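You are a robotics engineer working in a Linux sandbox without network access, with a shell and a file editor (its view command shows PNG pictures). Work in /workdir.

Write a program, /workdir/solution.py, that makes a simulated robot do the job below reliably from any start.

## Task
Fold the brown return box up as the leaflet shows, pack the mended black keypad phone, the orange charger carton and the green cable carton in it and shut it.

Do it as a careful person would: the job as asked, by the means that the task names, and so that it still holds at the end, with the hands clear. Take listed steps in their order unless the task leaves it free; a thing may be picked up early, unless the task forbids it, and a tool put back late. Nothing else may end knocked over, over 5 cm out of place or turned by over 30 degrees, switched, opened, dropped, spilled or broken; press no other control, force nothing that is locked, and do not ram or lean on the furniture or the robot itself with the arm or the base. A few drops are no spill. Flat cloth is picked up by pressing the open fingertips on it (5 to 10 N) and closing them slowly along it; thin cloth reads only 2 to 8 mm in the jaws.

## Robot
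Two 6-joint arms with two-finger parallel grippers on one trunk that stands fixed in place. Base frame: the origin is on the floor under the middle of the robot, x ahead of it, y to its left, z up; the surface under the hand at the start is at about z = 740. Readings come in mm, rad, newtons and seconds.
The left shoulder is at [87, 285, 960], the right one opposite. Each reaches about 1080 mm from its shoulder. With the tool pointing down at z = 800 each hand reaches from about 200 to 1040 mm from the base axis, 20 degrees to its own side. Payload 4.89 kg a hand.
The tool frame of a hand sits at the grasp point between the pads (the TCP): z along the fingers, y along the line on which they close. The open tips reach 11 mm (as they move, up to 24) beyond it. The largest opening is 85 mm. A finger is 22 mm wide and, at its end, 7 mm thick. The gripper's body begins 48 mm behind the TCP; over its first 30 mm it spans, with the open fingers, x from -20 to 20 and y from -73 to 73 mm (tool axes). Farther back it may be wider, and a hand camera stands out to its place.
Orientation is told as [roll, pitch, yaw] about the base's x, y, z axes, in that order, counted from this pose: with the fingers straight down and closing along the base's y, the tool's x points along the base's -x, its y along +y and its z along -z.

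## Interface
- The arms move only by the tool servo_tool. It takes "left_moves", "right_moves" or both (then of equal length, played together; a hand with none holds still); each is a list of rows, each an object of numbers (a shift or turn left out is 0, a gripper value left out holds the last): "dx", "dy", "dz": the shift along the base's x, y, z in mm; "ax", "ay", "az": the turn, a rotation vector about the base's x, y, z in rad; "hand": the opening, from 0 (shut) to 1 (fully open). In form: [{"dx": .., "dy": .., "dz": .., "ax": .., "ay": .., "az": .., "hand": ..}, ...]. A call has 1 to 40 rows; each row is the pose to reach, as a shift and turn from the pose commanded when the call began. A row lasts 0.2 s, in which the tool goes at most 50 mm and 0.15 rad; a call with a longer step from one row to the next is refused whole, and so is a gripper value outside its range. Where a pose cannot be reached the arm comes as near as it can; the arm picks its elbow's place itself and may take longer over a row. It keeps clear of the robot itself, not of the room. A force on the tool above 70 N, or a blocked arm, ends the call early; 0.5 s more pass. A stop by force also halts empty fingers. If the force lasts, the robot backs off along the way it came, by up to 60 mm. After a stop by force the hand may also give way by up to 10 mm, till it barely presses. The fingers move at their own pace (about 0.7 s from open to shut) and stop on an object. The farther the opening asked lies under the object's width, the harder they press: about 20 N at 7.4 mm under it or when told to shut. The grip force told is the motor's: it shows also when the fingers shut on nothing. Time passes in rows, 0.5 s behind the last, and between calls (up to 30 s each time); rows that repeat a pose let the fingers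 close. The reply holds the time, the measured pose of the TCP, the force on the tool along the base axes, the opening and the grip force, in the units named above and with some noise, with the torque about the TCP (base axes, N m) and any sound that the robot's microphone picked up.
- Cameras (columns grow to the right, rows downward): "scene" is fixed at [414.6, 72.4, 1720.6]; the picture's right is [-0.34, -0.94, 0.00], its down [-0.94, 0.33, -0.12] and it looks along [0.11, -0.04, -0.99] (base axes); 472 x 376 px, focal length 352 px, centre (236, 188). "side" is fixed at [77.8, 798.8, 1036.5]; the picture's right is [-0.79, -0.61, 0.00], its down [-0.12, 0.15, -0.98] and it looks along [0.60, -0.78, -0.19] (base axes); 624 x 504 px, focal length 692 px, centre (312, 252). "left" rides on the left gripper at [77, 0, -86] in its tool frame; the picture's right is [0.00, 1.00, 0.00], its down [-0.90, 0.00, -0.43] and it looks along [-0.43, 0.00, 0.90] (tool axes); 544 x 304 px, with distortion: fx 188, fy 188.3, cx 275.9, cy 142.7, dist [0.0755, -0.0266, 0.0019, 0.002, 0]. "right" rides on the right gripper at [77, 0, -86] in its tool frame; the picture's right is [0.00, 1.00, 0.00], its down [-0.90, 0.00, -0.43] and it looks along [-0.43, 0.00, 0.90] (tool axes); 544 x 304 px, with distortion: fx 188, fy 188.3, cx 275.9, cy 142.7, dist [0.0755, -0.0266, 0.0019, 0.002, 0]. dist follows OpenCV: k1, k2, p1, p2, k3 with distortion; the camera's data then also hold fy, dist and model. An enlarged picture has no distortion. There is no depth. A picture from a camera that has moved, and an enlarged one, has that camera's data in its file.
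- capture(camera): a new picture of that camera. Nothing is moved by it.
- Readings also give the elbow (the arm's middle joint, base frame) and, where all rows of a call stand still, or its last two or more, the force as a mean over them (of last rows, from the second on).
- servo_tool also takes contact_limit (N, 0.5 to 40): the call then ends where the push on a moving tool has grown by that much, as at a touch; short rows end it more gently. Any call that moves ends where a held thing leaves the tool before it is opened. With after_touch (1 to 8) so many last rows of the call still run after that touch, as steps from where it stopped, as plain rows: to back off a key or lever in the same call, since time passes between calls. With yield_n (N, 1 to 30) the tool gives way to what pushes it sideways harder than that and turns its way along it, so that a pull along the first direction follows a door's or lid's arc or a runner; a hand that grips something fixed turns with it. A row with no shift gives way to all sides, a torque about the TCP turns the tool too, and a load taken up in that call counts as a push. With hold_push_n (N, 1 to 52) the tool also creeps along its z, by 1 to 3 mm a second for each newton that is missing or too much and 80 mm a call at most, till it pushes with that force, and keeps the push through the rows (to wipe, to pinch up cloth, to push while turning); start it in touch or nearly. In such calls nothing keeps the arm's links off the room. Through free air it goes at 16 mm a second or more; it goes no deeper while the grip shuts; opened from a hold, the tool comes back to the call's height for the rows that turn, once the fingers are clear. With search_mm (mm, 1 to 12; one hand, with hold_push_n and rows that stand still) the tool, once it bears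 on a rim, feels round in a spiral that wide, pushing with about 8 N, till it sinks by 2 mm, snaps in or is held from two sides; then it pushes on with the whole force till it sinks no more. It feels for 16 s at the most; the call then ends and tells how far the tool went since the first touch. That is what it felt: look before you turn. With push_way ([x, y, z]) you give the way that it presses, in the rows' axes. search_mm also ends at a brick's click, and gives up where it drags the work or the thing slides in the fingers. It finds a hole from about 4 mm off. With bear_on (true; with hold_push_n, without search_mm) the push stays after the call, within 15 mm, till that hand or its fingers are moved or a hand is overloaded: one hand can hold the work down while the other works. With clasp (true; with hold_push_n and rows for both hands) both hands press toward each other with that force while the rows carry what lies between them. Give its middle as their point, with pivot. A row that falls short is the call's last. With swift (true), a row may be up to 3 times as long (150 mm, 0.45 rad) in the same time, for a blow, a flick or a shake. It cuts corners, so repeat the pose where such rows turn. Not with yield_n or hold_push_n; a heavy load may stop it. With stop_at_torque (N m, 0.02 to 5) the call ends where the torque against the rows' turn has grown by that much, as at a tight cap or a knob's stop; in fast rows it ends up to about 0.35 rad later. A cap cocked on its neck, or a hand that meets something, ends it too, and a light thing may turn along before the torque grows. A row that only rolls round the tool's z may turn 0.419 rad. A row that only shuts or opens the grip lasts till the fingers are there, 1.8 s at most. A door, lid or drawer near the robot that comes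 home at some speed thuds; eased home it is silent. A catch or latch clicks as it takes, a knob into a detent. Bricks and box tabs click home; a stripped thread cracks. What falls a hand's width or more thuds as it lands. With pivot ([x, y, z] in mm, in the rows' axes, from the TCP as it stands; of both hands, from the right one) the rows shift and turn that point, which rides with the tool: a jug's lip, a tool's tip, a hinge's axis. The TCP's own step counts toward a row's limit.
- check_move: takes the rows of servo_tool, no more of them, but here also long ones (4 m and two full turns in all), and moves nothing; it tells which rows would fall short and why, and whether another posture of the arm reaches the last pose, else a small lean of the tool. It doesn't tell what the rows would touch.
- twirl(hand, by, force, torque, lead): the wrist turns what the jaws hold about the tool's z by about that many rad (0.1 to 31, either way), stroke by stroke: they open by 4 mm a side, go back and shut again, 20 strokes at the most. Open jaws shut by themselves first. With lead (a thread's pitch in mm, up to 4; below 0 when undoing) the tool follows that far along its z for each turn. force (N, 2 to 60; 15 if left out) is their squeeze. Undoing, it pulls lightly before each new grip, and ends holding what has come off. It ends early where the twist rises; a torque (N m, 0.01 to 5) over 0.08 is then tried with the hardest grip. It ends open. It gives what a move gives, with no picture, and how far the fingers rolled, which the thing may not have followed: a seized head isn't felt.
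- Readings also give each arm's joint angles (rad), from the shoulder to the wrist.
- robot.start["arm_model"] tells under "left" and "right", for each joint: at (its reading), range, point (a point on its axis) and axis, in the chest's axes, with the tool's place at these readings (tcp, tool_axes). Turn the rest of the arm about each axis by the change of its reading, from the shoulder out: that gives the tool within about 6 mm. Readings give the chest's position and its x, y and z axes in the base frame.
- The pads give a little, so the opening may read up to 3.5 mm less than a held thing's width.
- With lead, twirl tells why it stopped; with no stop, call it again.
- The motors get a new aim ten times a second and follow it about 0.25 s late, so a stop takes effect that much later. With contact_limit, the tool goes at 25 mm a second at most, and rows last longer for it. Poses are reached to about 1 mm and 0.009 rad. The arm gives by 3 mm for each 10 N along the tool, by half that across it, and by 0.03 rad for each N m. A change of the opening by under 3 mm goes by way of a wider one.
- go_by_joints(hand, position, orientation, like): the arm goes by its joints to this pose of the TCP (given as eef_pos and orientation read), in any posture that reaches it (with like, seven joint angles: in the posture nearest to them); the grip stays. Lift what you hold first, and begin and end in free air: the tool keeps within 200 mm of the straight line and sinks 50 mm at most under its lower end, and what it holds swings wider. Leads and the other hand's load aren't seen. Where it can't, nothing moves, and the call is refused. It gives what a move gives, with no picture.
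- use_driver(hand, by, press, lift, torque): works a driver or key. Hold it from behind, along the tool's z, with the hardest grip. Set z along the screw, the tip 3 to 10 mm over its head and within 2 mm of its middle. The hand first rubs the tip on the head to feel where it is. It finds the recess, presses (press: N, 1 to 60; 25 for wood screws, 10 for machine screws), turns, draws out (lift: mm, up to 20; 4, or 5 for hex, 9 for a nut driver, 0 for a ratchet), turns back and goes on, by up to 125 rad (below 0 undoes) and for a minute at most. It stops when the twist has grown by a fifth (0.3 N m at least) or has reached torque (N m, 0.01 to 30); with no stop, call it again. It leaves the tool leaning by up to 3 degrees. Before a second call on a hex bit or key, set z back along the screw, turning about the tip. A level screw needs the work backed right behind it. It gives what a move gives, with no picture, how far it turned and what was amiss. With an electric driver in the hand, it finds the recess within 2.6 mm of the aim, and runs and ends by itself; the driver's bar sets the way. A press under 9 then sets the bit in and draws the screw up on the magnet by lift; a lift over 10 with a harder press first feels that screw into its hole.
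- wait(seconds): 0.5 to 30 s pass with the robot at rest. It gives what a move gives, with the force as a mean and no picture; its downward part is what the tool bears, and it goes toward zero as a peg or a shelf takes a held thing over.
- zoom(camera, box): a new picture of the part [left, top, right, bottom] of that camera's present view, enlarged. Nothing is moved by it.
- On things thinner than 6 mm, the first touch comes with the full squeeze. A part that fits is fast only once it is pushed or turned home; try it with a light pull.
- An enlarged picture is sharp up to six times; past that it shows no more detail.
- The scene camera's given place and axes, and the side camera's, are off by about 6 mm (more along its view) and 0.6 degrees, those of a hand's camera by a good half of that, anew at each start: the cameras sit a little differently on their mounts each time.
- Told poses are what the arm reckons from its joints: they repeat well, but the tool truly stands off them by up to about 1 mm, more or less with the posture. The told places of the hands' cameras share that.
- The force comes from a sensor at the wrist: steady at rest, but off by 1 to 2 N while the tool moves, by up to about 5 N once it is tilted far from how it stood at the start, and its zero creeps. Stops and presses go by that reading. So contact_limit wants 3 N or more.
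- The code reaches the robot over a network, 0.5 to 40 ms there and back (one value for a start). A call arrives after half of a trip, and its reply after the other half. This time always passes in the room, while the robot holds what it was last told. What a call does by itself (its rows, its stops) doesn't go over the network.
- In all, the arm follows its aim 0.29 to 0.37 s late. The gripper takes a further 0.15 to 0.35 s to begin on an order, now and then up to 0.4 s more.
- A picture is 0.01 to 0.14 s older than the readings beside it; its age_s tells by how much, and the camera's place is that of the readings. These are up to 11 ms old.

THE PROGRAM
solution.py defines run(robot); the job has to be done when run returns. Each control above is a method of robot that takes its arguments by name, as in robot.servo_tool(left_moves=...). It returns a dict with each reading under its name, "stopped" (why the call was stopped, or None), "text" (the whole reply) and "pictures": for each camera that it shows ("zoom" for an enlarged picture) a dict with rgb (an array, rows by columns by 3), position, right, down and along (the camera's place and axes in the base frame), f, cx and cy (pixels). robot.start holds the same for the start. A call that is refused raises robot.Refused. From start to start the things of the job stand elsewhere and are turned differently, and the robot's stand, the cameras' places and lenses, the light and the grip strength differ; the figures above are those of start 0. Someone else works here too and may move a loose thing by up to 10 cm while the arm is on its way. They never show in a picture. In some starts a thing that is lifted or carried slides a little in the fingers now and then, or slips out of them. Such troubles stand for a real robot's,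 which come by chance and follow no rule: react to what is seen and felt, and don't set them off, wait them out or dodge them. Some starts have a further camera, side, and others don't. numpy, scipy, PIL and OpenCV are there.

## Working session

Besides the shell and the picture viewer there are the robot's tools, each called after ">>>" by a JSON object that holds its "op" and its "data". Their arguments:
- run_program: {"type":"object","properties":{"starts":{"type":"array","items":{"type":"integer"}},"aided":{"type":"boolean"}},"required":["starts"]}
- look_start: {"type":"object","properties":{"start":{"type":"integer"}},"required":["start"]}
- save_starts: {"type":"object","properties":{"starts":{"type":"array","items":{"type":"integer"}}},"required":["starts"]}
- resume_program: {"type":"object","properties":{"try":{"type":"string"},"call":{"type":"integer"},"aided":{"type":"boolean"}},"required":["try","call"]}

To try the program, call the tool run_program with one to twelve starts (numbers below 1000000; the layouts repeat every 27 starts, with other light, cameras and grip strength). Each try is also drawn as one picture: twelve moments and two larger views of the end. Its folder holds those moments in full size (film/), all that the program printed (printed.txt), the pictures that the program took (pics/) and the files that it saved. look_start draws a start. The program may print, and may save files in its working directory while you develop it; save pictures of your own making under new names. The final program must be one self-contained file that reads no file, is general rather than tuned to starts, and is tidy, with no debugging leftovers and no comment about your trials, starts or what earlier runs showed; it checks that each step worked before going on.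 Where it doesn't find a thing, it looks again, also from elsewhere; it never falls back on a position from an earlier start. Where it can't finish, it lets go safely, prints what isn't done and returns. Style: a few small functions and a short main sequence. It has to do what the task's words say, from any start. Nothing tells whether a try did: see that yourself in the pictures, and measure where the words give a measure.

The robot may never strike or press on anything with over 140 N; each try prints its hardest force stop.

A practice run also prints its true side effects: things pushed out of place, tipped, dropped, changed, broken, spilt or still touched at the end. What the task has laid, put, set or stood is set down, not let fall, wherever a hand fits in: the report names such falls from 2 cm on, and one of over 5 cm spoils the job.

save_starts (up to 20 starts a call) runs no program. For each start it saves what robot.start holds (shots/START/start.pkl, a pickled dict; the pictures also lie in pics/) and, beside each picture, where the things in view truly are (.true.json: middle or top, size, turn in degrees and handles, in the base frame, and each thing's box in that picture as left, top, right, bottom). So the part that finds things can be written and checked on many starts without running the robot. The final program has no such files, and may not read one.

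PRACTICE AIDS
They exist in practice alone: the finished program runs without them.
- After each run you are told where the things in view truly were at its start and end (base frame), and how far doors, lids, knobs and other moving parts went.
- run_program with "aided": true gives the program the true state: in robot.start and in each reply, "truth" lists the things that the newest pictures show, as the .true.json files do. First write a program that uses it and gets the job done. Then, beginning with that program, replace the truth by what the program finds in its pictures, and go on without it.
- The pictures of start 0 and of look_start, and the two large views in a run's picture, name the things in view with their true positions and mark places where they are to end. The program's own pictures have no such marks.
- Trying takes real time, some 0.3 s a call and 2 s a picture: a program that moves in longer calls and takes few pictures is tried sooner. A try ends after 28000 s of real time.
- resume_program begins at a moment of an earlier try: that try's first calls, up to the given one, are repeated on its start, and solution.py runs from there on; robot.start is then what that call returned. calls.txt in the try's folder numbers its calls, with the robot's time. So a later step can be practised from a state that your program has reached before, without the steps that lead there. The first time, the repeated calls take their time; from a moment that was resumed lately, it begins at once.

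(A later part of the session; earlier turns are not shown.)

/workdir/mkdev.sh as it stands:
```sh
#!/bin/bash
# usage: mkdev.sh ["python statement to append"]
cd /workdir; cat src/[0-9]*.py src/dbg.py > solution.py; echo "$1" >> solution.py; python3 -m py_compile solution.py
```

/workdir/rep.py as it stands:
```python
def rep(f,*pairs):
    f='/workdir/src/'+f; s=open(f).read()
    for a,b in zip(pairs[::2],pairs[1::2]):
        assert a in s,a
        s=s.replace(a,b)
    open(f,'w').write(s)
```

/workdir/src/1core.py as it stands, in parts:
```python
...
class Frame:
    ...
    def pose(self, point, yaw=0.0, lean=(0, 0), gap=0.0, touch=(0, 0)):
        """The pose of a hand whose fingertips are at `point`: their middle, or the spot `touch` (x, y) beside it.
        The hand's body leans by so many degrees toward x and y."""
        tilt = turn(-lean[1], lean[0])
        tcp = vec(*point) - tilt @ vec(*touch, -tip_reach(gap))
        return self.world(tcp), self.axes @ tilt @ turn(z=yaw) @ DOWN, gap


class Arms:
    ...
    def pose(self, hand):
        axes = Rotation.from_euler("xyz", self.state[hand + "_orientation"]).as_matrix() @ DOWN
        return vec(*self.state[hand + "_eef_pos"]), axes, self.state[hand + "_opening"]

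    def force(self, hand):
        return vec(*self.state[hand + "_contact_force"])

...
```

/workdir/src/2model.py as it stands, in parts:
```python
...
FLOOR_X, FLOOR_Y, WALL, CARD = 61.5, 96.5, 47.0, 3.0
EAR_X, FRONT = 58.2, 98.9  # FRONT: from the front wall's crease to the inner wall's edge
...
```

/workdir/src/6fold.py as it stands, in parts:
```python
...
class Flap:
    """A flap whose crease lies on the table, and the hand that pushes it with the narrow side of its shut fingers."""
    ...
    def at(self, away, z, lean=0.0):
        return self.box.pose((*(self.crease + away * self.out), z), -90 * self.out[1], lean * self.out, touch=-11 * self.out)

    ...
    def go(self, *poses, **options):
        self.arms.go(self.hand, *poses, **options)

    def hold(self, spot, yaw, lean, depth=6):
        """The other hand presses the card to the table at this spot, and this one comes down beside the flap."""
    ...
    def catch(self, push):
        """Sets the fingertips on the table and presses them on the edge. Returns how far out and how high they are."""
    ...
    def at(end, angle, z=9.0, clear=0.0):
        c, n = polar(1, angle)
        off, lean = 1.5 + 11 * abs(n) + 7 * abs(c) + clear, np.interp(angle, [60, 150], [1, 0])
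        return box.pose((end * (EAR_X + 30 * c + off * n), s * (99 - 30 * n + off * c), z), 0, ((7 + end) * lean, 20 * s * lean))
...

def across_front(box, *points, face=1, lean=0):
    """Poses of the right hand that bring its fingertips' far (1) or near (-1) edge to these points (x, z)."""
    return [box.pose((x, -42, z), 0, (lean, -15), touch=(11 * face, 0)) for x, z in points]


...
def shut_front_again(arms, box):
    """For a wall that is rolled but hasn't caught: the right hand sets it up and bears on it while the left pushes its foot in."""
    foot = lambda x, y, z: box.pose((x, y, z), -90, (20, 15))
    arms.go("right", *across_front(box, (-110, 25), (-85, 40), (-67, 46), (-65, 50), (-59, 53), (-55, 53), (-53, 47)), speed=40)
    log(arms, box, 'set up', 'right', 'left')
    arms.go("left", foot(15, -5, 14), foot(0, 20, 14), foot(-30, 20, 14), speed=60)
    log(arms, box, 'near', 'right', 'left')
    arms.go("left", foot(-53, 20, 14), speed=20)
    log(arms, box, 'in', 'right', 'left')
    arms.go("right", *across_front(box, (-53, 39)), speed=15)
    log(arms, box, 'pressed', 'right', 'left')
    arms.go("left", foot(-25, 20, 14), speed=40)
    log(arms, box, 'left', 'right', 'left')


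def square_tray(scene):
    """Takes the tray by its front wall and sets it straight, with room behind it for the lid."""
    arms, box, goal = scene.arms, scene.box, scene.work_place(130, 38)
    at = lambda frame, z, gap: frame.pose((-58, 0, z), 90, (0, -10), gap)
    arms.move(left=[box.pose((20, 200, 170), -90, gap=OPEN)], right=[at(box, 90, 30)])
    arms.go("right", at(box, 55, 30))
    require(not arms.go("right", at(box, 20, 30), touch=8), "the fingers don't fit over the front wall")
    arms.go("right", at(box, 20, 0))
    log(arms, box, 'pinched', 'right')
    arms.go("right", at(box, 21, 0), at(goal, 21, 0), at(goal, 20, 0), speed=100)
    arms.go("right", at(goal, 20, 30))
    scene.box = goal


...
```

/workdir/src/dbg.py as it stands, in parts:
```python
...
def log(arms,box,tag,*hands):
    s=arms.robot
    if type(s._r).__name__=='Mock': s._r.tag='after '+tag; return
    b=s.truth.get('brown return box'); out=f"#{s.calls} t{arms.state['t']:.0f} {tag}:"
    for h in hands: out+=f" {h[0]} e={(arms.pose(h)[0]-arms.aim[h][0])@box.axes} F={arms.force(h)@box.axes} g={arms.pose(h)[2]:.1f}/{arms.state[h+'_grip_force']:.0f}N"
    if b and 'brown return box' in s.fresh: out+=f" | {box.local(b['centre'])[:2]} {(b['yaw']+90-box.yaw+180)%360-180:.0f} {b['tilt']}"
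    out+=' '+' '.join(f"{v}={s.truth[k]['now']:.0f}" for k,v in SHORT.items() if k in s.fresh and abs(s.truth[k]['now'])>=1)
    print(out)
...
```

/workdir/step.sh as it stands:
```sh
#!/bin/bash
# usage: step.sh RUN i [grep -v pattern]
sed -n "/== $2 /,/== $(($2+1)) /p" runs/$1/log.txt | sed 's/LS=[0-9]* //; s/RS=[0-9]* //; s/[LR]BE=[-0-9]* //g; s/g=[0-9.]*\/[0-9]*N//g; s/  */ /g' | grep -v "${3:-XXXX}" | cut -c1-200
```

>>> {"op": "resume_program", "data": {"try": "057_start2", "call": 147, "aided": true}}

```text
start 2: the program ran to its end; ended at 281 s after 21 calls; force stops 0; side effects: none; picture: runs/061_start2/film.png
truly, at the start (base frame, mm): brown return box middle [371.0, 53.0, 741.0], turned -69.0 degrees; mended black keypad phone middle [296.0, -238.0, 748.0], turned 96.0 degrees; brown return box inside top [372.0, 54.0, 743.0], turned -69.0 degrees; orange charger carton middle [500.0, -204.0, 752.0], turned -134.0 degrees; green cable carton middle [547.0, -108.0, 749.0], turned 3.0 degrees; brown return box lid middle [525.0, 113.0, 741.0], turned to -0.0 degrees (shut 90.0, open 0.0); brown return box lid flap middle [595.0, 141.0, 741.0], turned to 0.0 degrees (shut 90.0, open 0.0); brown return box right lid wing middle [567.0, 13.0, 741.0], turned to 0.0 degrees (shut 90.0, open 0.0); brown return box back wall middle [450.0, 84.0, 741.0], turned to -0.0 degrees (shut 90.0, open 0.0); brown return box right back ear middle [493.0, -28.0, 741.0], turned to 0.0 degrees (shut 90.0, open 0.0); brown return box left lid wing middle [487.0, 216.0, 741.0], turned to 0.0 degrees (shut 90.0, open 0.0); brown return box left back ear middle [406.0, 196.0, 741.0], turned to 0.0 degrees (shut 90.0, open 0.0); brown return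 box right side middle [414.0, -59.0, 741.0], turned to 0.0 degrees (shut 90.0, open 0.0); green bench cloth middle [574.0, -476.0, 765.0], its own corners [[494.0, -461.0, 755.0], [492.0, -536.0, 745.0], [538.0, -518.0, 767.0], [599.0, -366.0, 741.0]], 22% lying open; box folding leaflet middle [849.0, 20.0, 873.0], turned -90.0 degrees; brown return box left side middle [327.0, 165.0, 741.0], turned to 0.0 degrees (shut 90.0, open 0.0)
truly, at the end (base frame, mm): brown return box middle [433.0, 97.0, 741.0], turned -82.0 degrees; mended black keypad phone middle [296.0, -238.0, 748.0], turned 96.0 degrees; brown return box inside top [435.0, 97.0, 743.0], turned -82.0 degrees; orange charger carton middle [500.0, -204.0, 752.0], turned -134.0 degrees; green cable carton middle [551.0, -145.0, 749.0], turned 44.0 degrees; brown return box right side middle [447.0, 1.0, 765.0], turned to 89.9 degrees (shut 90.0, open 0.0); brown return box left side middle [419.0, 192.0, 765.0], turned to 89.9 degrees (shut 90.0, open 0.0); brown return box left back ear middle [482.0, 175.0, 765.0], turned to 85.8 degrees (shut 90.0, open 0.0); brown return box right front ear middle [384.0, 21.0, 765.0], turned to 87.3 degrees (shut 90.0, open 0.0); brown return box right back ear middle [503.0, 36.0, 765.0], turned to 85.2 degrees (shut 90.0, open 0.0); brown return box left front ear middle [364.0, 155.0, 765.0], turned to 87.3 degrees (shut 90.0, open 0.0); brown return box inner wall middle [368.0, 87.0, 790.0], turned to 62.7 degrees (shut 90.0, open 0.0); brown return box wall top middle [345.0, 84.0, 782.0], turned to 53.8 degrees (shut 90.0, open 0.0); brown return box front wall middle [358.0, 86.0, 760.0], turned to 52.1 degrees (shut 90.0, open 0.0); brown return box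 back wall middle [518.0, 109.0, 742.0], turned to 0.0 degrees (shut 90.0, open 0.0); brown return box left lid wing middle [583.0, 229.0, 742.0], turned to 0.0 degrees (shut 90.0, open 0.0)
truly, parts that move: brown return box lid turns from 90 (shut) to 0 (open) degrees: -0 at the start, -0 to -0 on the way, -0 at the end; brown return box lid flap turns from 90 (shut) to 0 (open) degrees: 0 at the start, 0 to 0 on the way, 0 at the end; brown return box right lid wing turns from 90 (shut) to 0 (open) degrees: 0 at the start, 0 to 0.1 on the way, 0.1 at the end; brown return box back wall turns from 90 (shut) to 0 (open) degrees: -0 at the start, -0 to 0.2 on the way, 0 at the end; brown return box right back ear turns from 90 (shut) to 0 (open) degrees: 0 at the start, 0 to 85.3 on the way, 85.2 at the end; brown return box left lid wing turns from 90 (shut) to 0 (open) degrees: 0 at the start, 0 to 0 on the way, 0 at the end; brown return box left back ear turns from 90 (shut) to 0 (open) degrees: 0 at the start, 0 to 85.9 on the way, 85.8 at the end; brown return box right side turns from 90 (shut) to 0 (open) degrees: 0 at the start, 0 to 90.3 on the way, 89.9 at the end
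```

```bash
cd /workdir && ./step.sh 061_start2 4
```

```text
== 4 fold the front wall call 7 t 256 real 13
#10 t263 hold: l e=[-0.2 0. 14.3] F=[-9.6 0.1 40.1] | [-0.5 -0.4] -0 0 LFE=88 RFE=88 FW=51 WT=53 IW=64
#12 t268 set up: r e=[-2.9 -0.3 3.9] F=[-8.5 -2.3 10.6] l e=[ 0.2 -0.1 14.4] F=[-7.6 -0.1 39.3] | [-0.5 -0.4] -0 0 LFE=94 RFE=94 FW=91 WT=78 IW=64
#13 t271 near: r e=[-0.3 0. 3.6] F=[-1.9 -1.3 8.9] l e=[-0.4 0.6 0.5] F=[ 1.4 -1.6 -1.3] | [ 1.5 -0.3] -0 0 LFE=90 RFE=90 FW=90 WT=85 IW=71
#14 t273 in: r e=[-0.8 0.1 3.5] F=[-3.6 -1.3 9.8] l e=[1.5 0.4 1.1] F=[ 5.5 -0.9 0.5] | [-10. 9.1] 11 0 LFE=90 RFE=90 FW=89 WT=87 IW=76
#15 t274 pressed: r e=[-0.8 -0. 11. ] F=[-6.7 -5.2 26.3] l e=[1.4 0.4 1.1] F=[ 6. -0.5 -0.2] | [-10. 9.1] 11 0 LFE=90 RFE=90 FW=89 WT=87 IW=76
#16 t275 left: r e=[-0.3 0.1 11. ] F=[-5.6 -4.7 25.9] l e=[-0.9 0.3 0.6] F=[ 0.1 -1.4 -1.3] | [-10. 9.1] 11 0 LFE=90 RFE=90 FW=89 WT=86 IW=76
 fit 0.97 [434.1 96.8] 8.6 err [ 1. -0.4] 0.6 tilt 0 FW=51(52) IW=54(63) WT=63(54)
== 5 set the tray straight call 21 t 281 real 56
```

```bash
cd /workdir && python3 - <<'EOF'
from rep import rep
rep('6fold.py','foot(0, 20, 14), foot(-30, 20, 14)','foot(0, -38, 14), foot(-30, -38, 14)','foot(-53, 20, 14)','foot(-53, -38, 14)','foot(-25, 20, 14)','foot(-25, -38, 14)','(-53, 47)), speed=40','(-53, 45)), speed=40')
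EOF
./mkdev.sh "RESUME=('055_start2',4); LAST=4
def PRE(scene):
    scene.arms.aim={h:(*scene.arms.pose(h)[:2],0) for h in SIDE}; scene.arms.let_go(); scene.look(STEPS[4].creases,0)
_do=lambda scene,step:(step.action(scene),scene.arms.let_go(),scene.look(step.creases,0))"
```

```text
(no output)
```

>>> {"op": "resume_program", "data": {"try": "057_start2", "call": 147, "aided": true}}

```text
start 2: the program ran to its end; ended at 281 s after 21 calls; force stops 0; side effects: none; picture: runs/062_start2/film.png
truly, at the start (base frame, mm): brown return box middle [371.0, 53.0, 741.0], turned -69.0 degrees; mended black keypad phone middle [296.0, -238.0, 748.0], turned 96.0 degrees; brown return box inside top [372.0, 54.0, 743.0], turned -69.0 degrees; orange charger carton middle [500.0, -204.0, 752.0], turned -134.0 degrees; green cable carton middle [547.0, -108.0, 749.0], turned 3.0 degrees; brown return box lid middle [525.0, 113.0, 741.0], turned to -0.0 degrees (shut 90.0, open 0.0); brown return box lid flap middle [595.0, 141.0, 741.0], turned to 0.0 degrees (shut 90.0, open 0.0); brown return box right lid wing middle [567.0, 13.0, 741.0], turned to 0.0 degrees (shut 90.0, open 0.0); brown return box back wall middle [450.0, 84.0, 741.0], turned to -0.0 degrees (shut 90.0, open 0.0); brown return box right back ear middle [493.0, -28.0, 741.0], turned to 0.0 degrees (shut 90.0, open 0.0); brown return box left lid wing middle [487.0, 216.0, 741.0], turned to 0.0 degrees (shut 90.0, open 0.0); brown return box left back ear middle [406.0, 196.0, 741.0], turned to 0.0 degrees (shut 90.0, open 0.0); brown return box right side middle [414.0, -59.0, 741.0], turned to 0.0 degrees (shut 90.0, open 0.0); green bench cloth middle [574.0, -476.0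, 765.0], its own corners [[494.0, -461.0, 755.0], [492.0, -536.0, 745.0], [538.0, -518.0, 767.0], [599.0, -366.0, 741.0]], 22% lying open; box folding leaflet middle [849.0, 20.0, 873.0], turned -90.0 degrees; brown return box left side middle [327.0, 165.0, 741.0], turned to 0.0 degrees (shut 90.0, open 0.0)
truly, at the end (base frame, mm): brown return box middle [439.0, 87.0, 741.0], turned -92.0 degrees; mended black keypad phone middle [296.0, -238.0, 748.0], turned 96.0 degrees; brown return box inside top [441.0, 87.0, 743.0], turned -92.0 degrees; orange charger carton middle [500.0, -204.0, 752.0], turned -134.0 degrees; green cable carton middle [551.0, -145.0, 749.0], turned 44.0 degrees; brown return box right side middle [435.0, -10.0, 765.0], turned to 89.8 degrees (shut 90.0, open 0.0); brown return box left side middle [443.0, 183.0, 765.0], turned to 89.8 degrees (shut 90.0, open 0.0); brown return box right back ear middle [497.0, 14.0, 765.0], turned to 85.2 degrees (shut 90.0, open 0.0); brown return box left front ear middle [383.0, 157.0, 765.0], turned to 87.2 degrees (shut 90.0, open 0.0); brown return box left back ear middle [502.0, 155.0, 765.0], turned to 85.8 degrees (shut 90.0, open 0.0); brown return box right front ear middle [377.0, 22.0, 765.0], turned to 87.2 degrees (shut 90.0, open 0.0); brown return box inner wall middle [374.0, 90.0, 789.0], turned to 63.4 degrees (shut 90.0, open 0.0); brown return box wall top middle [350.0, 91.0, 782.0], turned to 53.8 degrees (shut 90.0, open 0.0); brown return box front wall middle [363.0, 90.0, 760.0], turned to 52.2 degrees (shut 90.0, open 0.0); brown return box back wall middle [525.0, 83.0, 742.0], turned to 0.0 degrees (shut 90.0, open 0.0); brown return box right lid wing middle [603.0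, -29.0, 742.0], turned to 0.1 degrees (shut 90.0, open 0.0)
truly, parts that move: brown return box lid turns from 90 (shut) to 0 (open) degrees: -0 at the start, -0 to 0.2 on the way, -0 at the end; brown return box lid flap turns from 90 (shut) to 0 (open) degrees: 0 at the start, 0 to 0 on the way, 0 at the end; brown return box right lid wing turns from 90 (shut) to 0 (open) degrees: 0 at the start, 0 to 0.1 on the way, 0.1 at the end; brown return box back wall turns from 90 (shut) to 0 (open) degrees: -0 at the start, -0.4 to 0.2 on the way, 0 at the end; brown return box right back ear turns from 90 (shut) to 0 (open) degrees: 0 at the start, 0 to 85.3 on the way, 85.2 at the end; brown return box left lid wing turns from 90 (shut) to 0 (open) degrees: 0 at the start, 0 to 0 on the way, 0 at the end; brown return box left back ear turns from 90 (shut) to 0 (open) degrees: 0 at the start, 0 to 85.9 on the way, 85.8 at the end; brown return box right side turns from 90 (shut) to 0 (open) degrees: 0 at the start, 0 to 90.3 on the way, 89.8 at the end
```

```bash
cd /workdir && ./step.sh 062_start2 4
```

```text
== 4 fold the front wall call 7 t 256 real 19
#10 t263 hold: l e=[ 0.1 0.1 14.3] F=[-9.2 -0. 39.9] | [-0.5 -0.5] -0 0 LFE=88 RFE=88 FW=51 WT=53 IW=64
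#12 t269 set up: r e=[-2.4 -0. 5.3] F=[-9.2 -2.3 14. ] l e=[ 0.6 0. 14.4] F=[-7.4 0.1 38.7] | [-0.5 -0.5] -0 0 LFE=93 RFE=93 FW=91 WT=84 IW=63
#13 t271 near: r e=[-1.7 0.2 5.5] F=[-10.4 -3.9 14.2] l e=[2.8 0.4 0.4] F=[10.7 -1.5 -4.9] | [0.4 0.6] -0 0 LFE=90 RFE=90 FW=89 WT=86 IW=65
#14 t273 in: r e=[-10.7 1.1 5.5] F=[-38.9 -1.7 17.4] l e=[10.6 0.9 -0.9] F=[ 42.2 -0.8 -14.1] | [-7.7 2.2] 1 0 LFE=90 RFE=90 FW=88 WT=85 IW=77
#15 t274 pressed: r e=[-10.6 1. 11. ] F=[-41.3 -4.4 29.9] l e=[10.1 0.7 -1.4] F=[ 41.7 -1.5 -16.3] | [-7.7 2.2] 1 0 LFE=90 RFE=90 FW=89 WT=86 IW=77
#16 t276 left: r e=[-1.1 1.2 10.5] F=[-9.7 -1.3 25.2] l e=[-0.8 0.1 0.6] F=[ 2.3 -1.1 -1.4] | [-1.6 1.5] -0 0 LFE=92 RFE=92 FW=91 WT=91 IW=63
 fit 0.97 [440.2 87. ] -2.2 err [1.2 0.1] -0.2 tilt 0 FW=51(52) IW=21(63) WT=90(54)
== 5 set the tray straight call 21 t 281 real 68
```

```bash
cd /workdir && cat > /tmp/e.py <<'EOF'
from rep import rep
s=open('src/6fold.py').read()
a=s.index('def across_front('); b=s.index('def square_tray(')
new='''def at_front(box, *points, edge=1, lean=0):
    """Poses of the right hand that bring its fingertips' far (1) or near (-1) edge to these points (x, z)."""
    return [box.pose((x, -42, z), 0, (lean, -15), touch=(11 * edge, 0)) for x, z in points]


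def fold_front(scene):
    front = Flap(scene, "right", (-FLOOR_X, -24), (-1, 0), FRONT)
    front.hold((15, -5), -90, (20, 15), 9)
    if scene.folds.get("front wall", 0) < 35:
        roll_front(front, flat=scene.folds.get("inner wall", 0) < 15)
    else:
        raise_rolled_front(scene.arms, scene.box)
    push_tabs(scene.arms, scene.box)


def roll_front(front, flat):
    """Raises the front wall, rolls its top and the inner wall over the ears and gets behind the inner wall's edge."""
    along = partial(at_front, front.box)
    if flat:
        reach, low = front.catch(6)
        curl = [(0.5, 5), (1.5, 10), (3, 16), (7, 25), (15, 36), (28, 45)]
        front.go(*[front.at(reach - inward, low + z) for inward, z in curl], speed=50)
        front.go(front.at(85, 38), front.at(106, 25), front.at(108, 15), *along((-170, 5)), speed=100)
    front.go(*along((-156, 5), (-149, 14), (-141, 28), (-129, 43), (-116, 55), (-100, 64), (-84, 72), (-69, 75),
                    (-54, 75), (-41, 72), (-30, 65)), speed=60)
    log(front.arms, front.box, 'front up', 'right', 'left')
    front.go(*along((-25, 56), (-22, 49), (-14, 47), (-6, 45), (-2, 38), (-2, 28), (-4, 20)), speed=40)
    log(front.arms, front.box, 'front down', 'right', 'left')
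    front.go(*along((-6, 15), (-7, 5), (-16, 5), (-24, 8)), speed=40)


def raise_rolled_front(arms, box):
    """Sets up a wall that has sprung open. The right hand bears on its top till the left stands behind the inner wall."""
    holder = lambda x, y, z: box.pose((x, y, z), -90, (20, 15))
    arms.go("right", *at_front(box, (-110, 25), (-85, 40), (-67, 46), (-65, 50), (-59, 53), (-55, 53), (-53, 45)), speed=40)
    log(arms, box, 'set up', 'right', 'left')
    arms.go("left", holder(15, -5, 12), holder(0, 25, 11), holder(-21, 25, 10), speed=60)
    arms.go("left", *[holder(-21, 25, z) for z in (9, 7, 5, 3, 0, -9)], speed=25)
    log(arms, box, 'near', 'right', 'left')
    arms.go("right", *at_front(box, (-53, 65), (4, 65), (4, 8), (4, 8), (-24, 8)), speed=60)
    log(arms, box, 'behind', 'right', 'left')


def push_tabs(arms, box):
    """Pushes the inner wall's foot till its tabs stand over their slots, and presses it down."""
    foot, top = partial(at_front, box, edge=-1, lean=7), partial(at_front, box, edge=0)
    for x in range(-56, -85, -4):
        arms.go("right", *foot((x, 11)), speed=25)
        log(arms, box, f'in {x}', 'right')
        if x < -62 and arms.force("right") @ box.axes[:, 0] > 28:
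            break
    wall = x + (arms.pose("right")[0] - arms.aim["right"][0]) @ box.axes[:, 0]  # the box gives way a little
    arms.go("right", *foot((x + 6, 9), (x + 12, 7), (wall + 12, 6)), speed=15)
    log(arms, box, f'eased face {wall:.1f}', 'right', 'left')
    arms.go("right", *foot((wall + 20, 8), (wall + 25, 70)), *top((wall - 2, 70)), speed=100)
    arms.go("right", *top((wall - 2, 52), (wall - 2, 39)), speed=30)
    log(arms, box, 'top', 'right', 'left')


'''
open('src/6fold.py','w').write(s[:a]+new+s[b:])
EOF
python3 /tmp/e.py; ./mkdev.sh "RESUME=('055_start2',4); LAST=4
def PRE(scene):
    scene.arms.aim={h:(*scene.arms.pose(h)[:2],0) for h in SIDE}; scene.arms.let_go(); scene.look(STEPS[4].creases,0)
_do=lambda scene,step:(step.action(scene),scene.arms.let_go(),scene.look(step.creases,0))"
```

```text
(no output)
```

>>> {"op": "resume_program", "data": {"try": "057_start2", "call": 147, "aided": true}}

```text
start 2: the program ran to its end; ended at 298 s after 31 calls; force stops 0; side effects: none; picture: runs/063_start2/film.png
truly, at the start (base frame, mm): brown return box middle [371.0, 53.0, 741.0], turned -69.0 degrees; mended black keypad phone middle [296.0, -238.0, 748.0], turned 96.0 degrees; brown return box inside top [372.0, 54.0, 743.0], turned -69.0 degrees; orange charger carton middle [500.0, -204.0, 752.0], turned -134.0 degrees; green cable carton middle [547.0, -108.0, 749.0], turned 3.0 degrees; brown return box lid middle [525.0, 113.0, 741.0], turned to -0.0 degrees (shut 90.0, open 0.0); brown return box lid flap middle [595.0, 141.0, 741.0], turned to 0.0 degrees (shut 90.0, open 0.0); brown return box right lid wing middle [567.0, 13.0, 741.0], turned to 0.0 degrees (shut 90.0, open 0.0); brown return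 box back wall middle [450.0, 84.0, 741.0], turned to -0.0 degrees (shut 90.0, open 0.0); brown return box right back ear middle [493.0, -28.0, 741.0], turned to 0.0 degrees (shut 90.0, open 0.0); brown return box left lid wing middle [487.0, 216.0, 741.0], turned to 0.0 degrees (shut 90.0, open 0.0); brown return box left back ear middle [406.0, 196.0, 741.0], turned to 0.0 degrees (shut 90.0, open 0.0); brown return box right side middle [414.0, -59.0, 741.0], turned to 0.0 degrees (shut 90.0, open 0.0); green bench cloth middle [574.0, -476.0, 765.0], its own corners [[494.0, -461.0, 755.0], [492.0, -536.0, 745.0], [538.0, -518.0, 767.0], [599.0, -366.0, 741.0]], 22% lying open; box folding leaflet middle [849.0, 20.0, 873.0], turned -90.0 degrees; brown return box left side middle [327.0, 165.0, 741.0], turned to 0.0 degrees (shut 90.0, open 0.0)
truly, at the end (base frame, mm): brown return box middle [431.0, 82.0, 741.0], turned -105.0 degrees; mended black keypad phone middle [296.0, -238.0, 748.0], turned 96.0 degrees; brown return box inside top [432.0, 82.0, 743.0], turned -105.0 degrees; orange charger carton middle [500.0, -204.0, 752.0], turned -134.0 degrees; green cable carton middle [551.0, -145.0, 749.0], turned 44.0 degrees; brown return box left side middle [455.0, 175.0, 765.0], turned to 89.9 degrees (shut 90.0, open 0.0); brown return box right side middle [406.0, -11.0, 765.0], turned to 89.9 degrees (shut 90.0, open 0.0); brown return box right back ear middle [471.0, -1.0, 765.0], turned to 85.2 degrees (shut 90.0, open 0.0); brown return box left front ear middle [391.0, 162.0, 765.0], turned to 89.6 degrees (shut 90.0, open 0.0); brown return box wall top middle [374.0, 97.0, 789.0], turned to 88.8 degrees (shut 90.0, open 0.0); brown return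 box left back ear middle [507.0, 134.0, 765.0], turned to 85.8 degrees (shut 90.0, open 0.0); brown return box inner wall middle [378.0, 96.0, 766.0], turned to 90.4 degrees (shut 90.0, open 0.0); brown return box front wall middle [371.0, 98.0, 765.0], turned to 89.4 degrees (shut 90.0, open 0.0); brown return box back wall middle [513.0, 60.0, 742.0], turned to 0.0 degrees (shut 90.0, open 0.0); brown return box right lid wing middle [565.0, -67.0, 742.0], turned to 0.1 degrees (shut 90.0, open 0.0); brown return box lid middle [590.0, 40.0, 742.0], turned to -0.0 degrees (shut 90.0, open 0.0)
truly, parts that move: brown return box lid turns from 90 (shut) to 0 (open) degrees: -0 at the start, -0.1 to -0 on the way, -0 at the end; brown return box lid flap turns from 90 (shut) to 0 (open) degrees: 0 at the start, 0 to 0 on the way, 0 at the end; brown return box right lid wing turns from 90 (shut) to 0 (open) degrees: 0 at the start, 0 to 0.1 on the way, 0.1 at the end; brown return box back wall turns from 90 (shut) to 0 (open) degrees: -0 at the start, -0 to 0.2 on the way, 0 at the end; brown return box right back ear turns from 90 (shut) to 0 (open) degrees: 0 at the start, 0 to 85.3 on the way, 85.2 at the end; brown return box left lid wing turns from 90 (shut) to 0 (open) degrees: 0 at the start, 0 to 0 on the way, 0 at the end; brown return box left back ear turns from 90 (shut) to 0 (open) degrees: 0 at the start, 0 to 85.9 on the way, 85.8 at the end; brown return box right side turns from 90 (shut) to 0 (open) degrees: 0 at the start, 0 to 90.3 on the way, 89.9 at the end
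```

```bash
cd /workdir && ./step.sh 063_start2 4
```

```text
== 4 fold the front wall call 7 t 256 real 13
#10 t263 hold: l e=[ 0. -0. 14.4] F=[-9.1 -0.1 39.3] | [-0.5 -0.5] -0 0 LFE=88 RFE=88 FW=51 WT=53 IW=64
#12 t269 set up: r e=[-2.6 -0.2 5.2] F=[-8.3 -2.2 12.3] l e=[ 0.5 -0.1 14.4] F=[-7.4 -0.4 38.6] | [-0.5 -0.5] -0 0 LFE=93 RFE=94 FW=91 WT=84 IW=63
#14 t273 near: r e=[-0.5 -0.1 5.2] F=[-2. -1. 11.5] l e=[-0.1 0.3 14.4] F=[-8.1 -0.9 40.5] | [ 0.5 -0.4] -0 0 LFE=91 RFE=91 FW=91 WT=85 IW=63
#15 t277 behind: r e=[-0.3 -0.2 0.5] F=[ 3.8 -0.9 0. ] l e=[ 0.2 0.2 14.4] F=[-8.3 -0.8 41.2] | [ 1.5 -0.4] -0 0 LFE=90 RFE=90 FW=89 WT=74 IW=98
#16 t278 in -56: r e=[ 2.2 -0.4 -0.6] F=[11. 0.2 -0.2] | [ 0.5 -0.4] -0 0 LFE=90 RFE=90 FW=90 WT=71 IW=109
#17 t279 in -60: r e=[ 4.4 -0.2 -0.5] F=[14.9 1. -0.1] | [-0.5 -0.5] -1 0 LFE=90 RFE=90 FW=90 WT=71 IW=109
#18 t280 in -64: r e=[ 4.8 -0.1 -0.4] F=[17.3 3.5 -0.5] | [-2.5 -1.5] -2 0 LFE=90 RFE=90 FW=90 WT=71 IW=109
#19 t280 in -68: r e=[ 5.5 0.4 -0.4] F=[19.1 4.2 0.4] | [-4.4 -2.6] -4 0 LFE=90 RFE=90 FW=90 WT=71 IW=109
#20 t281 in -72: r e=[ 5.9 0.8 -0.1] F=[20.9 4.1 0.1] | [-7.4 -3.8] -6 0 LFE=90 RFE=90 FW=90 WT=71 IW=109
#21 t282 in -76: r e=[6. 0.8 0.7] F=[21. 4.2 -0.1] | [-9.3 -4.9] -8 0 LFE=90 RFE=90 FW=90 WT=71 IW=109
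#22 t283 in -80: r e=[7.2 1.1 0.7] F=[24.1 5.4 -0.1] | [-11.3 -6. ] -10 0 LFE=90 RFE=90 FW=90 WT=71 IW=109
#23 t284 in -84: r e=[7.6 1.3 1. ] F=[24.5 5.4 -3.9] | [-13.3 -6.1] -11 0 LFE=90 RFE=90 FW=90 WT=71 IW=109
#24 t287 eased face -76.4: r e=[-0.6 -0.4 0.1] F=[-0.3 -0.1 1. ] l e=[-2.2 -1.3 14.3] F=[-15.1 -6.4 43.1] | [-11.3 -6. ] -12 0 LFE=90 RFE=90 FW=90 WT=76 IW=102
 SOUND heard: click, click
#26 t292 top: r e=[ 0.5 -0.6 10.8] F=[-2.2 -7.6 28. ] l e=[-1.7 -1.4 14.4] F=[-13.1 -5.3 42.4] | [-10.3 -4.9] -12 0 LFE=90 RFE=90 FW=90 WT=89 IW=90
 fit 0.97 [431.2 82.4] -14.8 err [0.1 0.4] 0.2 tilt 0 FW=90(89) IW=90(90) WT=90(89)
== 5 set the tray straight call 31 t 298 real 84
```

```bash
cd /workdir && python3 - <<'EOF'
from rep import rep
rep('6fold.py','holder(0, 25, 11), holder(-21, 25, 10)','holder(0, 15, 11), holder(-21, 15, 10)','holder(-21, 25, z)','holder(-21, 15, z)','range(-56, -85, -4)','range(-56, -81, -4)')
EOF
./mkdev.sh
```

```text
(no output)
```

>>> {"op": "run_program", "data": {"starts": [6,13,11,16,18,21,22,25,26,3,8,9], "aided": true}}

```text
start 6: the program ran to its end; ended at 457 s after 283 calls; force stops 0; side effects: none; picture: runs/064_start6/film.png
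truly, at the start (base frame, mm): brown return box middle [397.0, 142.0, 741.0], turned -82.0 degrees; mended black keypad phone middle [396.0, -107.0, 748.0], turned 57.0 degrees; brown return box inside top [399.0, 143.0, 743.0], turned -82.0 degrees; orange charger carton middle [502.0, -75.0, 752.0], turned 88.0 degrees; green cable carton middle [602.0, -83.0, 749.0], turned 54.0 degrees; brown return box left lid wing middle [547.0, 275.0, 741.0], turned to 0.0 degrees (shut 90.0, open 0.0); brown return box lid flap middle [635.0, 177.0, 741.0], turned to 0.0 degrees (shut 90.0, open 0.0); brown return box lid middle [561.0, 166.0, 741.0], turned to -0.0 degrees (shut 90.0, open 0.0); brown return box left back ear middle [463.0, 273.0, 741.0], turned to 0.0 degrees (shut 90.0, open 0.0); brown return box back wall middle [481.0, 155.0, 741.0], turned to -0.0 degrees (shut 90.0, open 0.0); brown return box right back ear middle [498.0, 36.0, 741.0], turned to 0.0 degrees (shut 90.0, open 0.0); brown return box left side middle [380.0, 261.0, 741.0], turned to 0.0 degrees (shut 90.0, open 0.0); green bench cloth middle [624.0, -376.0, 765.0], its own corners [[544.0, -361.0, 755.0], [541.0, -436.0, 745.0], [588.0, -419.0, 767.0], [649.0, -266.0, 741.0]], 22% lying open; brown return box right lid wing middle [579.0, 59.0, 741.0], turned to 0.0 degrees (shut 90.0, open 0.0); brown return box right side middle [414.0, 23.0, 741.0], turned to 0.0 degrees (shut 90.0, open 0.0); yellow polishing cloth middle [403.0, -372.0, 760.0], its own corners [[477.0, -321.0, 741.0], [460.0, -414.0, 743.0], [338.0, -448.0, 741.0], [424.0, -309.0, 750.0]], 24% lying open
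truly, at the end (base frame, mm): brown return box middle [428.0, 181.0, 741.0], turned -87.0 degrees; mended black keypad phone middle [451.0, 212.0, 751.0], turned -178.0 degrees; brown return box inside top [430.0, 182.0, 743.0], turned -87.0 degrees; orange charger carton middle [433.0, 131.0, 755.0], turned 93.0 degrees; green cable carton middle [403.0, 206.0, 752.0], turned 3.0 degrees; brown return box left lid wing middle [428.0, 273.0, 771.0], turned to 91.8 degrees (shut 90.0, open 0.0); brown return box right lid wing middle [437.0, 90.0, 771.0], turned to 90.0 degrees (shut 90.0, open 0.0); brown return box left side middle [424.0, 278.0, 765.0], turned to 90.4 degrees (shut 90.0, open 0.0); brown return box right side middle [433.0, 85.0, 765.0], turned to 89.9 degrees (shut 90.0, open 0.0); brown return box lid middle [435.0, 182.0, 789.0], turned to 92.5 degrees (shut 90.0, open 0.0); brown return box left back ear middle [483.0, 254.0, 765.0], turned to 89.4 degrees (shut 90.0, open 0.0); brown return box right front ear middle [373.0, 111.0, 765.0], turned to 89.6 degrees (shut 90.0, open 0.0); brown return box right back ear middle [490.0, 114.0, 765.0], turned to 89.4 degrees (shut 90.0, open 0.0); brown return box left front ear middle [367.0, 246.0, 765.0], turned to 89.6 degrees (shut 90.0, open 0.0); brown return box wall top middle [370.0, 179.0, 789.0], turned to 86.9 degrees (shut 90.0, open 0.0); brown return box lid flap middle [378.0, 179.0, 770.0], turned to 87.1 degrees (shut 90.0, open 0.0)
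truly, parts that move: brown return box left lid wing turns from 90 (shut) to 0 (open) degrees: 0 at the start, 0 to 161.8 on the way, 91.8 at the end; brown return box lid flap turns from 90 (shut) to 0 (open) degrees: 0 at the start, 0 to 119.5 on the way, 87.1 at the end; brown return box lid turns from 90 (shut) to 0 (open) degrees: -0 at the start, -0.2 to 92.5 on the way, 92.5 at the end; brown return box left back ear turns from 90 (shut) to 0 (open) degrees: 0 at the start, -74.8 to 170.3 on the way, 89.4 at the end; brown return box back wall turns from 90 (shut) to 0 (open) degrees: -0 at the start, -0.2 to 90.5 on the way, 87.3 at the end; brown return box right back ear turns from 90 (shut) to 0 (open) degrees: 0 at the start, -70.5 to 171.8 on the way, 89.4 at the end; brown return box left side turns from 90 (shut) to 0 (open) degrees: 0 at the start, 0 to 159.8 on the way, 90.4 at the end; brown return box right lid wing turns from 90 (shut) to 0 (open) degrees: 0 at the start, 0 to 158.3 on the way, 90 at the end

start 13: the program ran to its end; ended at 482 s after 295 calls; force stops 0; side effects: none; picture: runs/064_start13/film.png
truly, at the start (base frame, mm): brown return box middle [536.0, 65.0, 741.0], turned -98.0 degrees; mended black keypad phone middle [438.0, -165.0, 748.0], turned 154.0 degrees; brown return box inside top [537.0, 65.0, 743.0], turned -98.0 degrees; orange charger carton middle [664.0, -211.0, 752.0], turned -15.0 degrees; green cable carton middle [552.0, -153.0, 749.0], turned -157.0 degrees; green bench cloth middle [674.0, -476.0, 765.0], its own corners [[594.0, -461.0, 755.0], [592.0, -536.0, 745.0], [638.0, -518.0, 767.0], [699.0, -366.0, 741.0]], 22% lying open; brown return box left back ear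 middle [637.0, 172.0, 741.0], turned to 0.0 degrees (shut 90.0, open 0.0); brown return box left side middle [553.0, 184.0, 741.0], turned to 0.0 degrees (shut 90.0, open 0.0); brown return box back wall middle [620.0, 53.0, 741.0], turned to -0.0 degrees (shut 90.0, open 0.0); brown return box left lid wing middle [718.0, 149.0, 741.0], turned to 0.0 degrees (shut 90.0, open 0.0); brown return box lid middle [699.0, 42.0, 741.0], turned to -0.0 degrees (shut 90.0, open 0.0); brown return box left front ear middle [466.0, 197.0, 741.0], turned to -0.0 degrees (shut 90.0, open 0.0); brown return box front wall middle [451.0, 78.0, 741.0], turned to -0.0 degrees (shut 90.0, open 0.0); brown return box wall top middle [425.0, 82.0, 741.0], turned to -0.0 degrees (shut 90.0, open 0.0); brown return box lid flap middle [774.0, 31.0, 741.0], turned to 0.0 degrees (shut 90.0, open 0.0); brown return box right back ear middle [602.0, -65.0, 741.0], turned to 0.0 degrees (shut 90.0, open 0.0)
truly, at the end (base frame, mm): brown return box middle [455.0, 85.0, 741.0], turned -87.0 degrees; mended black keypad phone middle [477.0, 119.0, 751.0], turned -177.0 degrees; brown return box inside top [457.0, 85.0, 743.0], turned -87.0 degrees; orange charger carton middle [459.0, 35.0, 755.0], turned -86.0 degrees; green cable carton middle [430.0, 109.0, 752.0], turned -177.0 degrees; brown return box right lid wing middle [464.0, -6.0, 771.0], turned to 91.4 degrees (shut 90.0, open 0.0); brown return box left lid wing middle [455.0, 177.0, 771.0], turned to 91.1 degrees (shut 90.0, open 0.0); brown return box right side middle [460.0, -11.0, 765.0], turned to 90.2 degrees (shut 90.0, open 0.0); brown return box left side middle [450.0, 181.0, 765.0], turned to 90.4 degrees (shut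 90.0, open 0.0); brown return box lid middle [462.0, 86.0, 789.0], turned to 92.5 degrees (shut 90.0, open 0.0); brown return box left back ear middle [510.0, 158.0, 765.0], turned to 89.4 degrees (shut 90.0, open 0.0); brown return box right front ear middle [400.0, 15.0, 765.0], turned to 89.6 degrees (shut 90.0, open 0.0); brown return box right back ear middle [517.0, 18.0, 765.0], turned to 89.4 degrees (shut 90.0, open 0.0); brown return box left front ear middle [393.0, 149.0, 765.0], turned to 89.6 degrees (shut 90.0, open 0.0); brown return box wall top middle [397.0, 82.0, 789.0], turned to 87.7 degrees (shut 90.0, open 0.0); brown return box lid flap middle [405.0, 83.0, 770.0], turned to 87.0 degrees (shut 90.0, open 0.0)
truly, parts that move: brown return box left back ear turns from 90 (shut) to 0 (open) degrees: 0 at the start, -73.2 to 170.3 on the way, 89.4 at the end; brown return box left side turns from 90 (shut) to 0 (open) degrees: 0 at the start, 0 to 159.2 on the way, 90.4 at the end; brown return box back wall turns from 90 (shut) to 0 (open) degrees: -0 at the start, -0.1 to 90.5 on the way, 87.3 at the end; brown return box left lid wing turns from 90 (shut) to 0 (open) degrees: 0 at the start, 0 to 159.9 on the way, 91.1 at the end; brown return box lid turns from 90 (shut) to 0 (open) degrees: -0 at the start, -0.2 to 92.5 on the way, 92.5 at the end; brown return box left front ear turns from 90 (shut) to 0 (open) degrees: -0 at the start, -73.2 to 163.6 on the way, 89.6 at the end; brown return box front wall turns from 90 (shut) to 0 (open) degrees: -0 at the start, -0 to 90.6 on the way, 89.4 at the end; brown return box wall top turns from 90 (shut) to 0 (open) degrees: -0 at the start, -0 to 98.5 on the way, 87.7 at the end

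start 11: the program ran to its end; ended at 311 s after 187 calls; force stops 0; side effects: none; picture: runs/064_start11/film.png
truly, at the start (base frame, mm): brown return box middle [549.0, -36.0, 741.0], turned -113.0 degrees; mended black keypad phone middle [422.0, -226.0, 748.0], turned -98.0 degrees; brown return box inside top [550.0, -37.0, 743.0], turned -113.0 degrees; orange charger carton middle [609.0, -283.0, 752.0], turned 24.0 degrees; green cable carton middle [704.0, -288.0, 749.0], turned 130.0 degrees; yellow polishing cloth middle [453.0, -522.0, 760.0], its own corners [[528.0, -471.0, 741.0], [510.0, -563.0, 743.0], [388.0, -597.0, 741.0], [475.0, -459.0, 750.0]], 24% lying open; green bench cloth middle [674.0, -526.0, 765.0], its own corners [[594.0, -511.0, 755.0], [592.0, -586.0, 745.0], [638.0, -568.0, 767.0], [699.0, -416.0, 741.0]], 22% lying open; small white spray middle [618.0, -705.0, 798.0], turned -90.0 degrees; brown return box left side middle [595.0, 75.0, 741.0], turned to 0.0 degrees (shut 90.0, open 0.0); brown return box left front ear middle [515.0, 108.0, 741.0], turned to -0.0 degrees (shut 90.0, open 0.0); brown return box front wall middle [470.0, -3.0, 741.0], turned to -0.0 degrees (shut 90.0, open 0.0); brown return box left back ear middle [673.0, 42.0, 741.0], turned to 0.0 degrees (shut 90.0, open 0.0); brown return box wall top middle [445.0, 7.0, 741.0], turned to -0.0 degrees (shut 90.0, open 0.0); brown return box back wall middle [627.0, -69.0, 741.0], turned to -0.0 degrees (shut 90.0, open 0.0); brown return box inner wall middle [421.0, 18.0, 741.0], turned to -0.0 degrees (shut 90.0, open 0.0); purple wipes packet middle [513.0, -760.0, 776.0], turned -90.0 degrees
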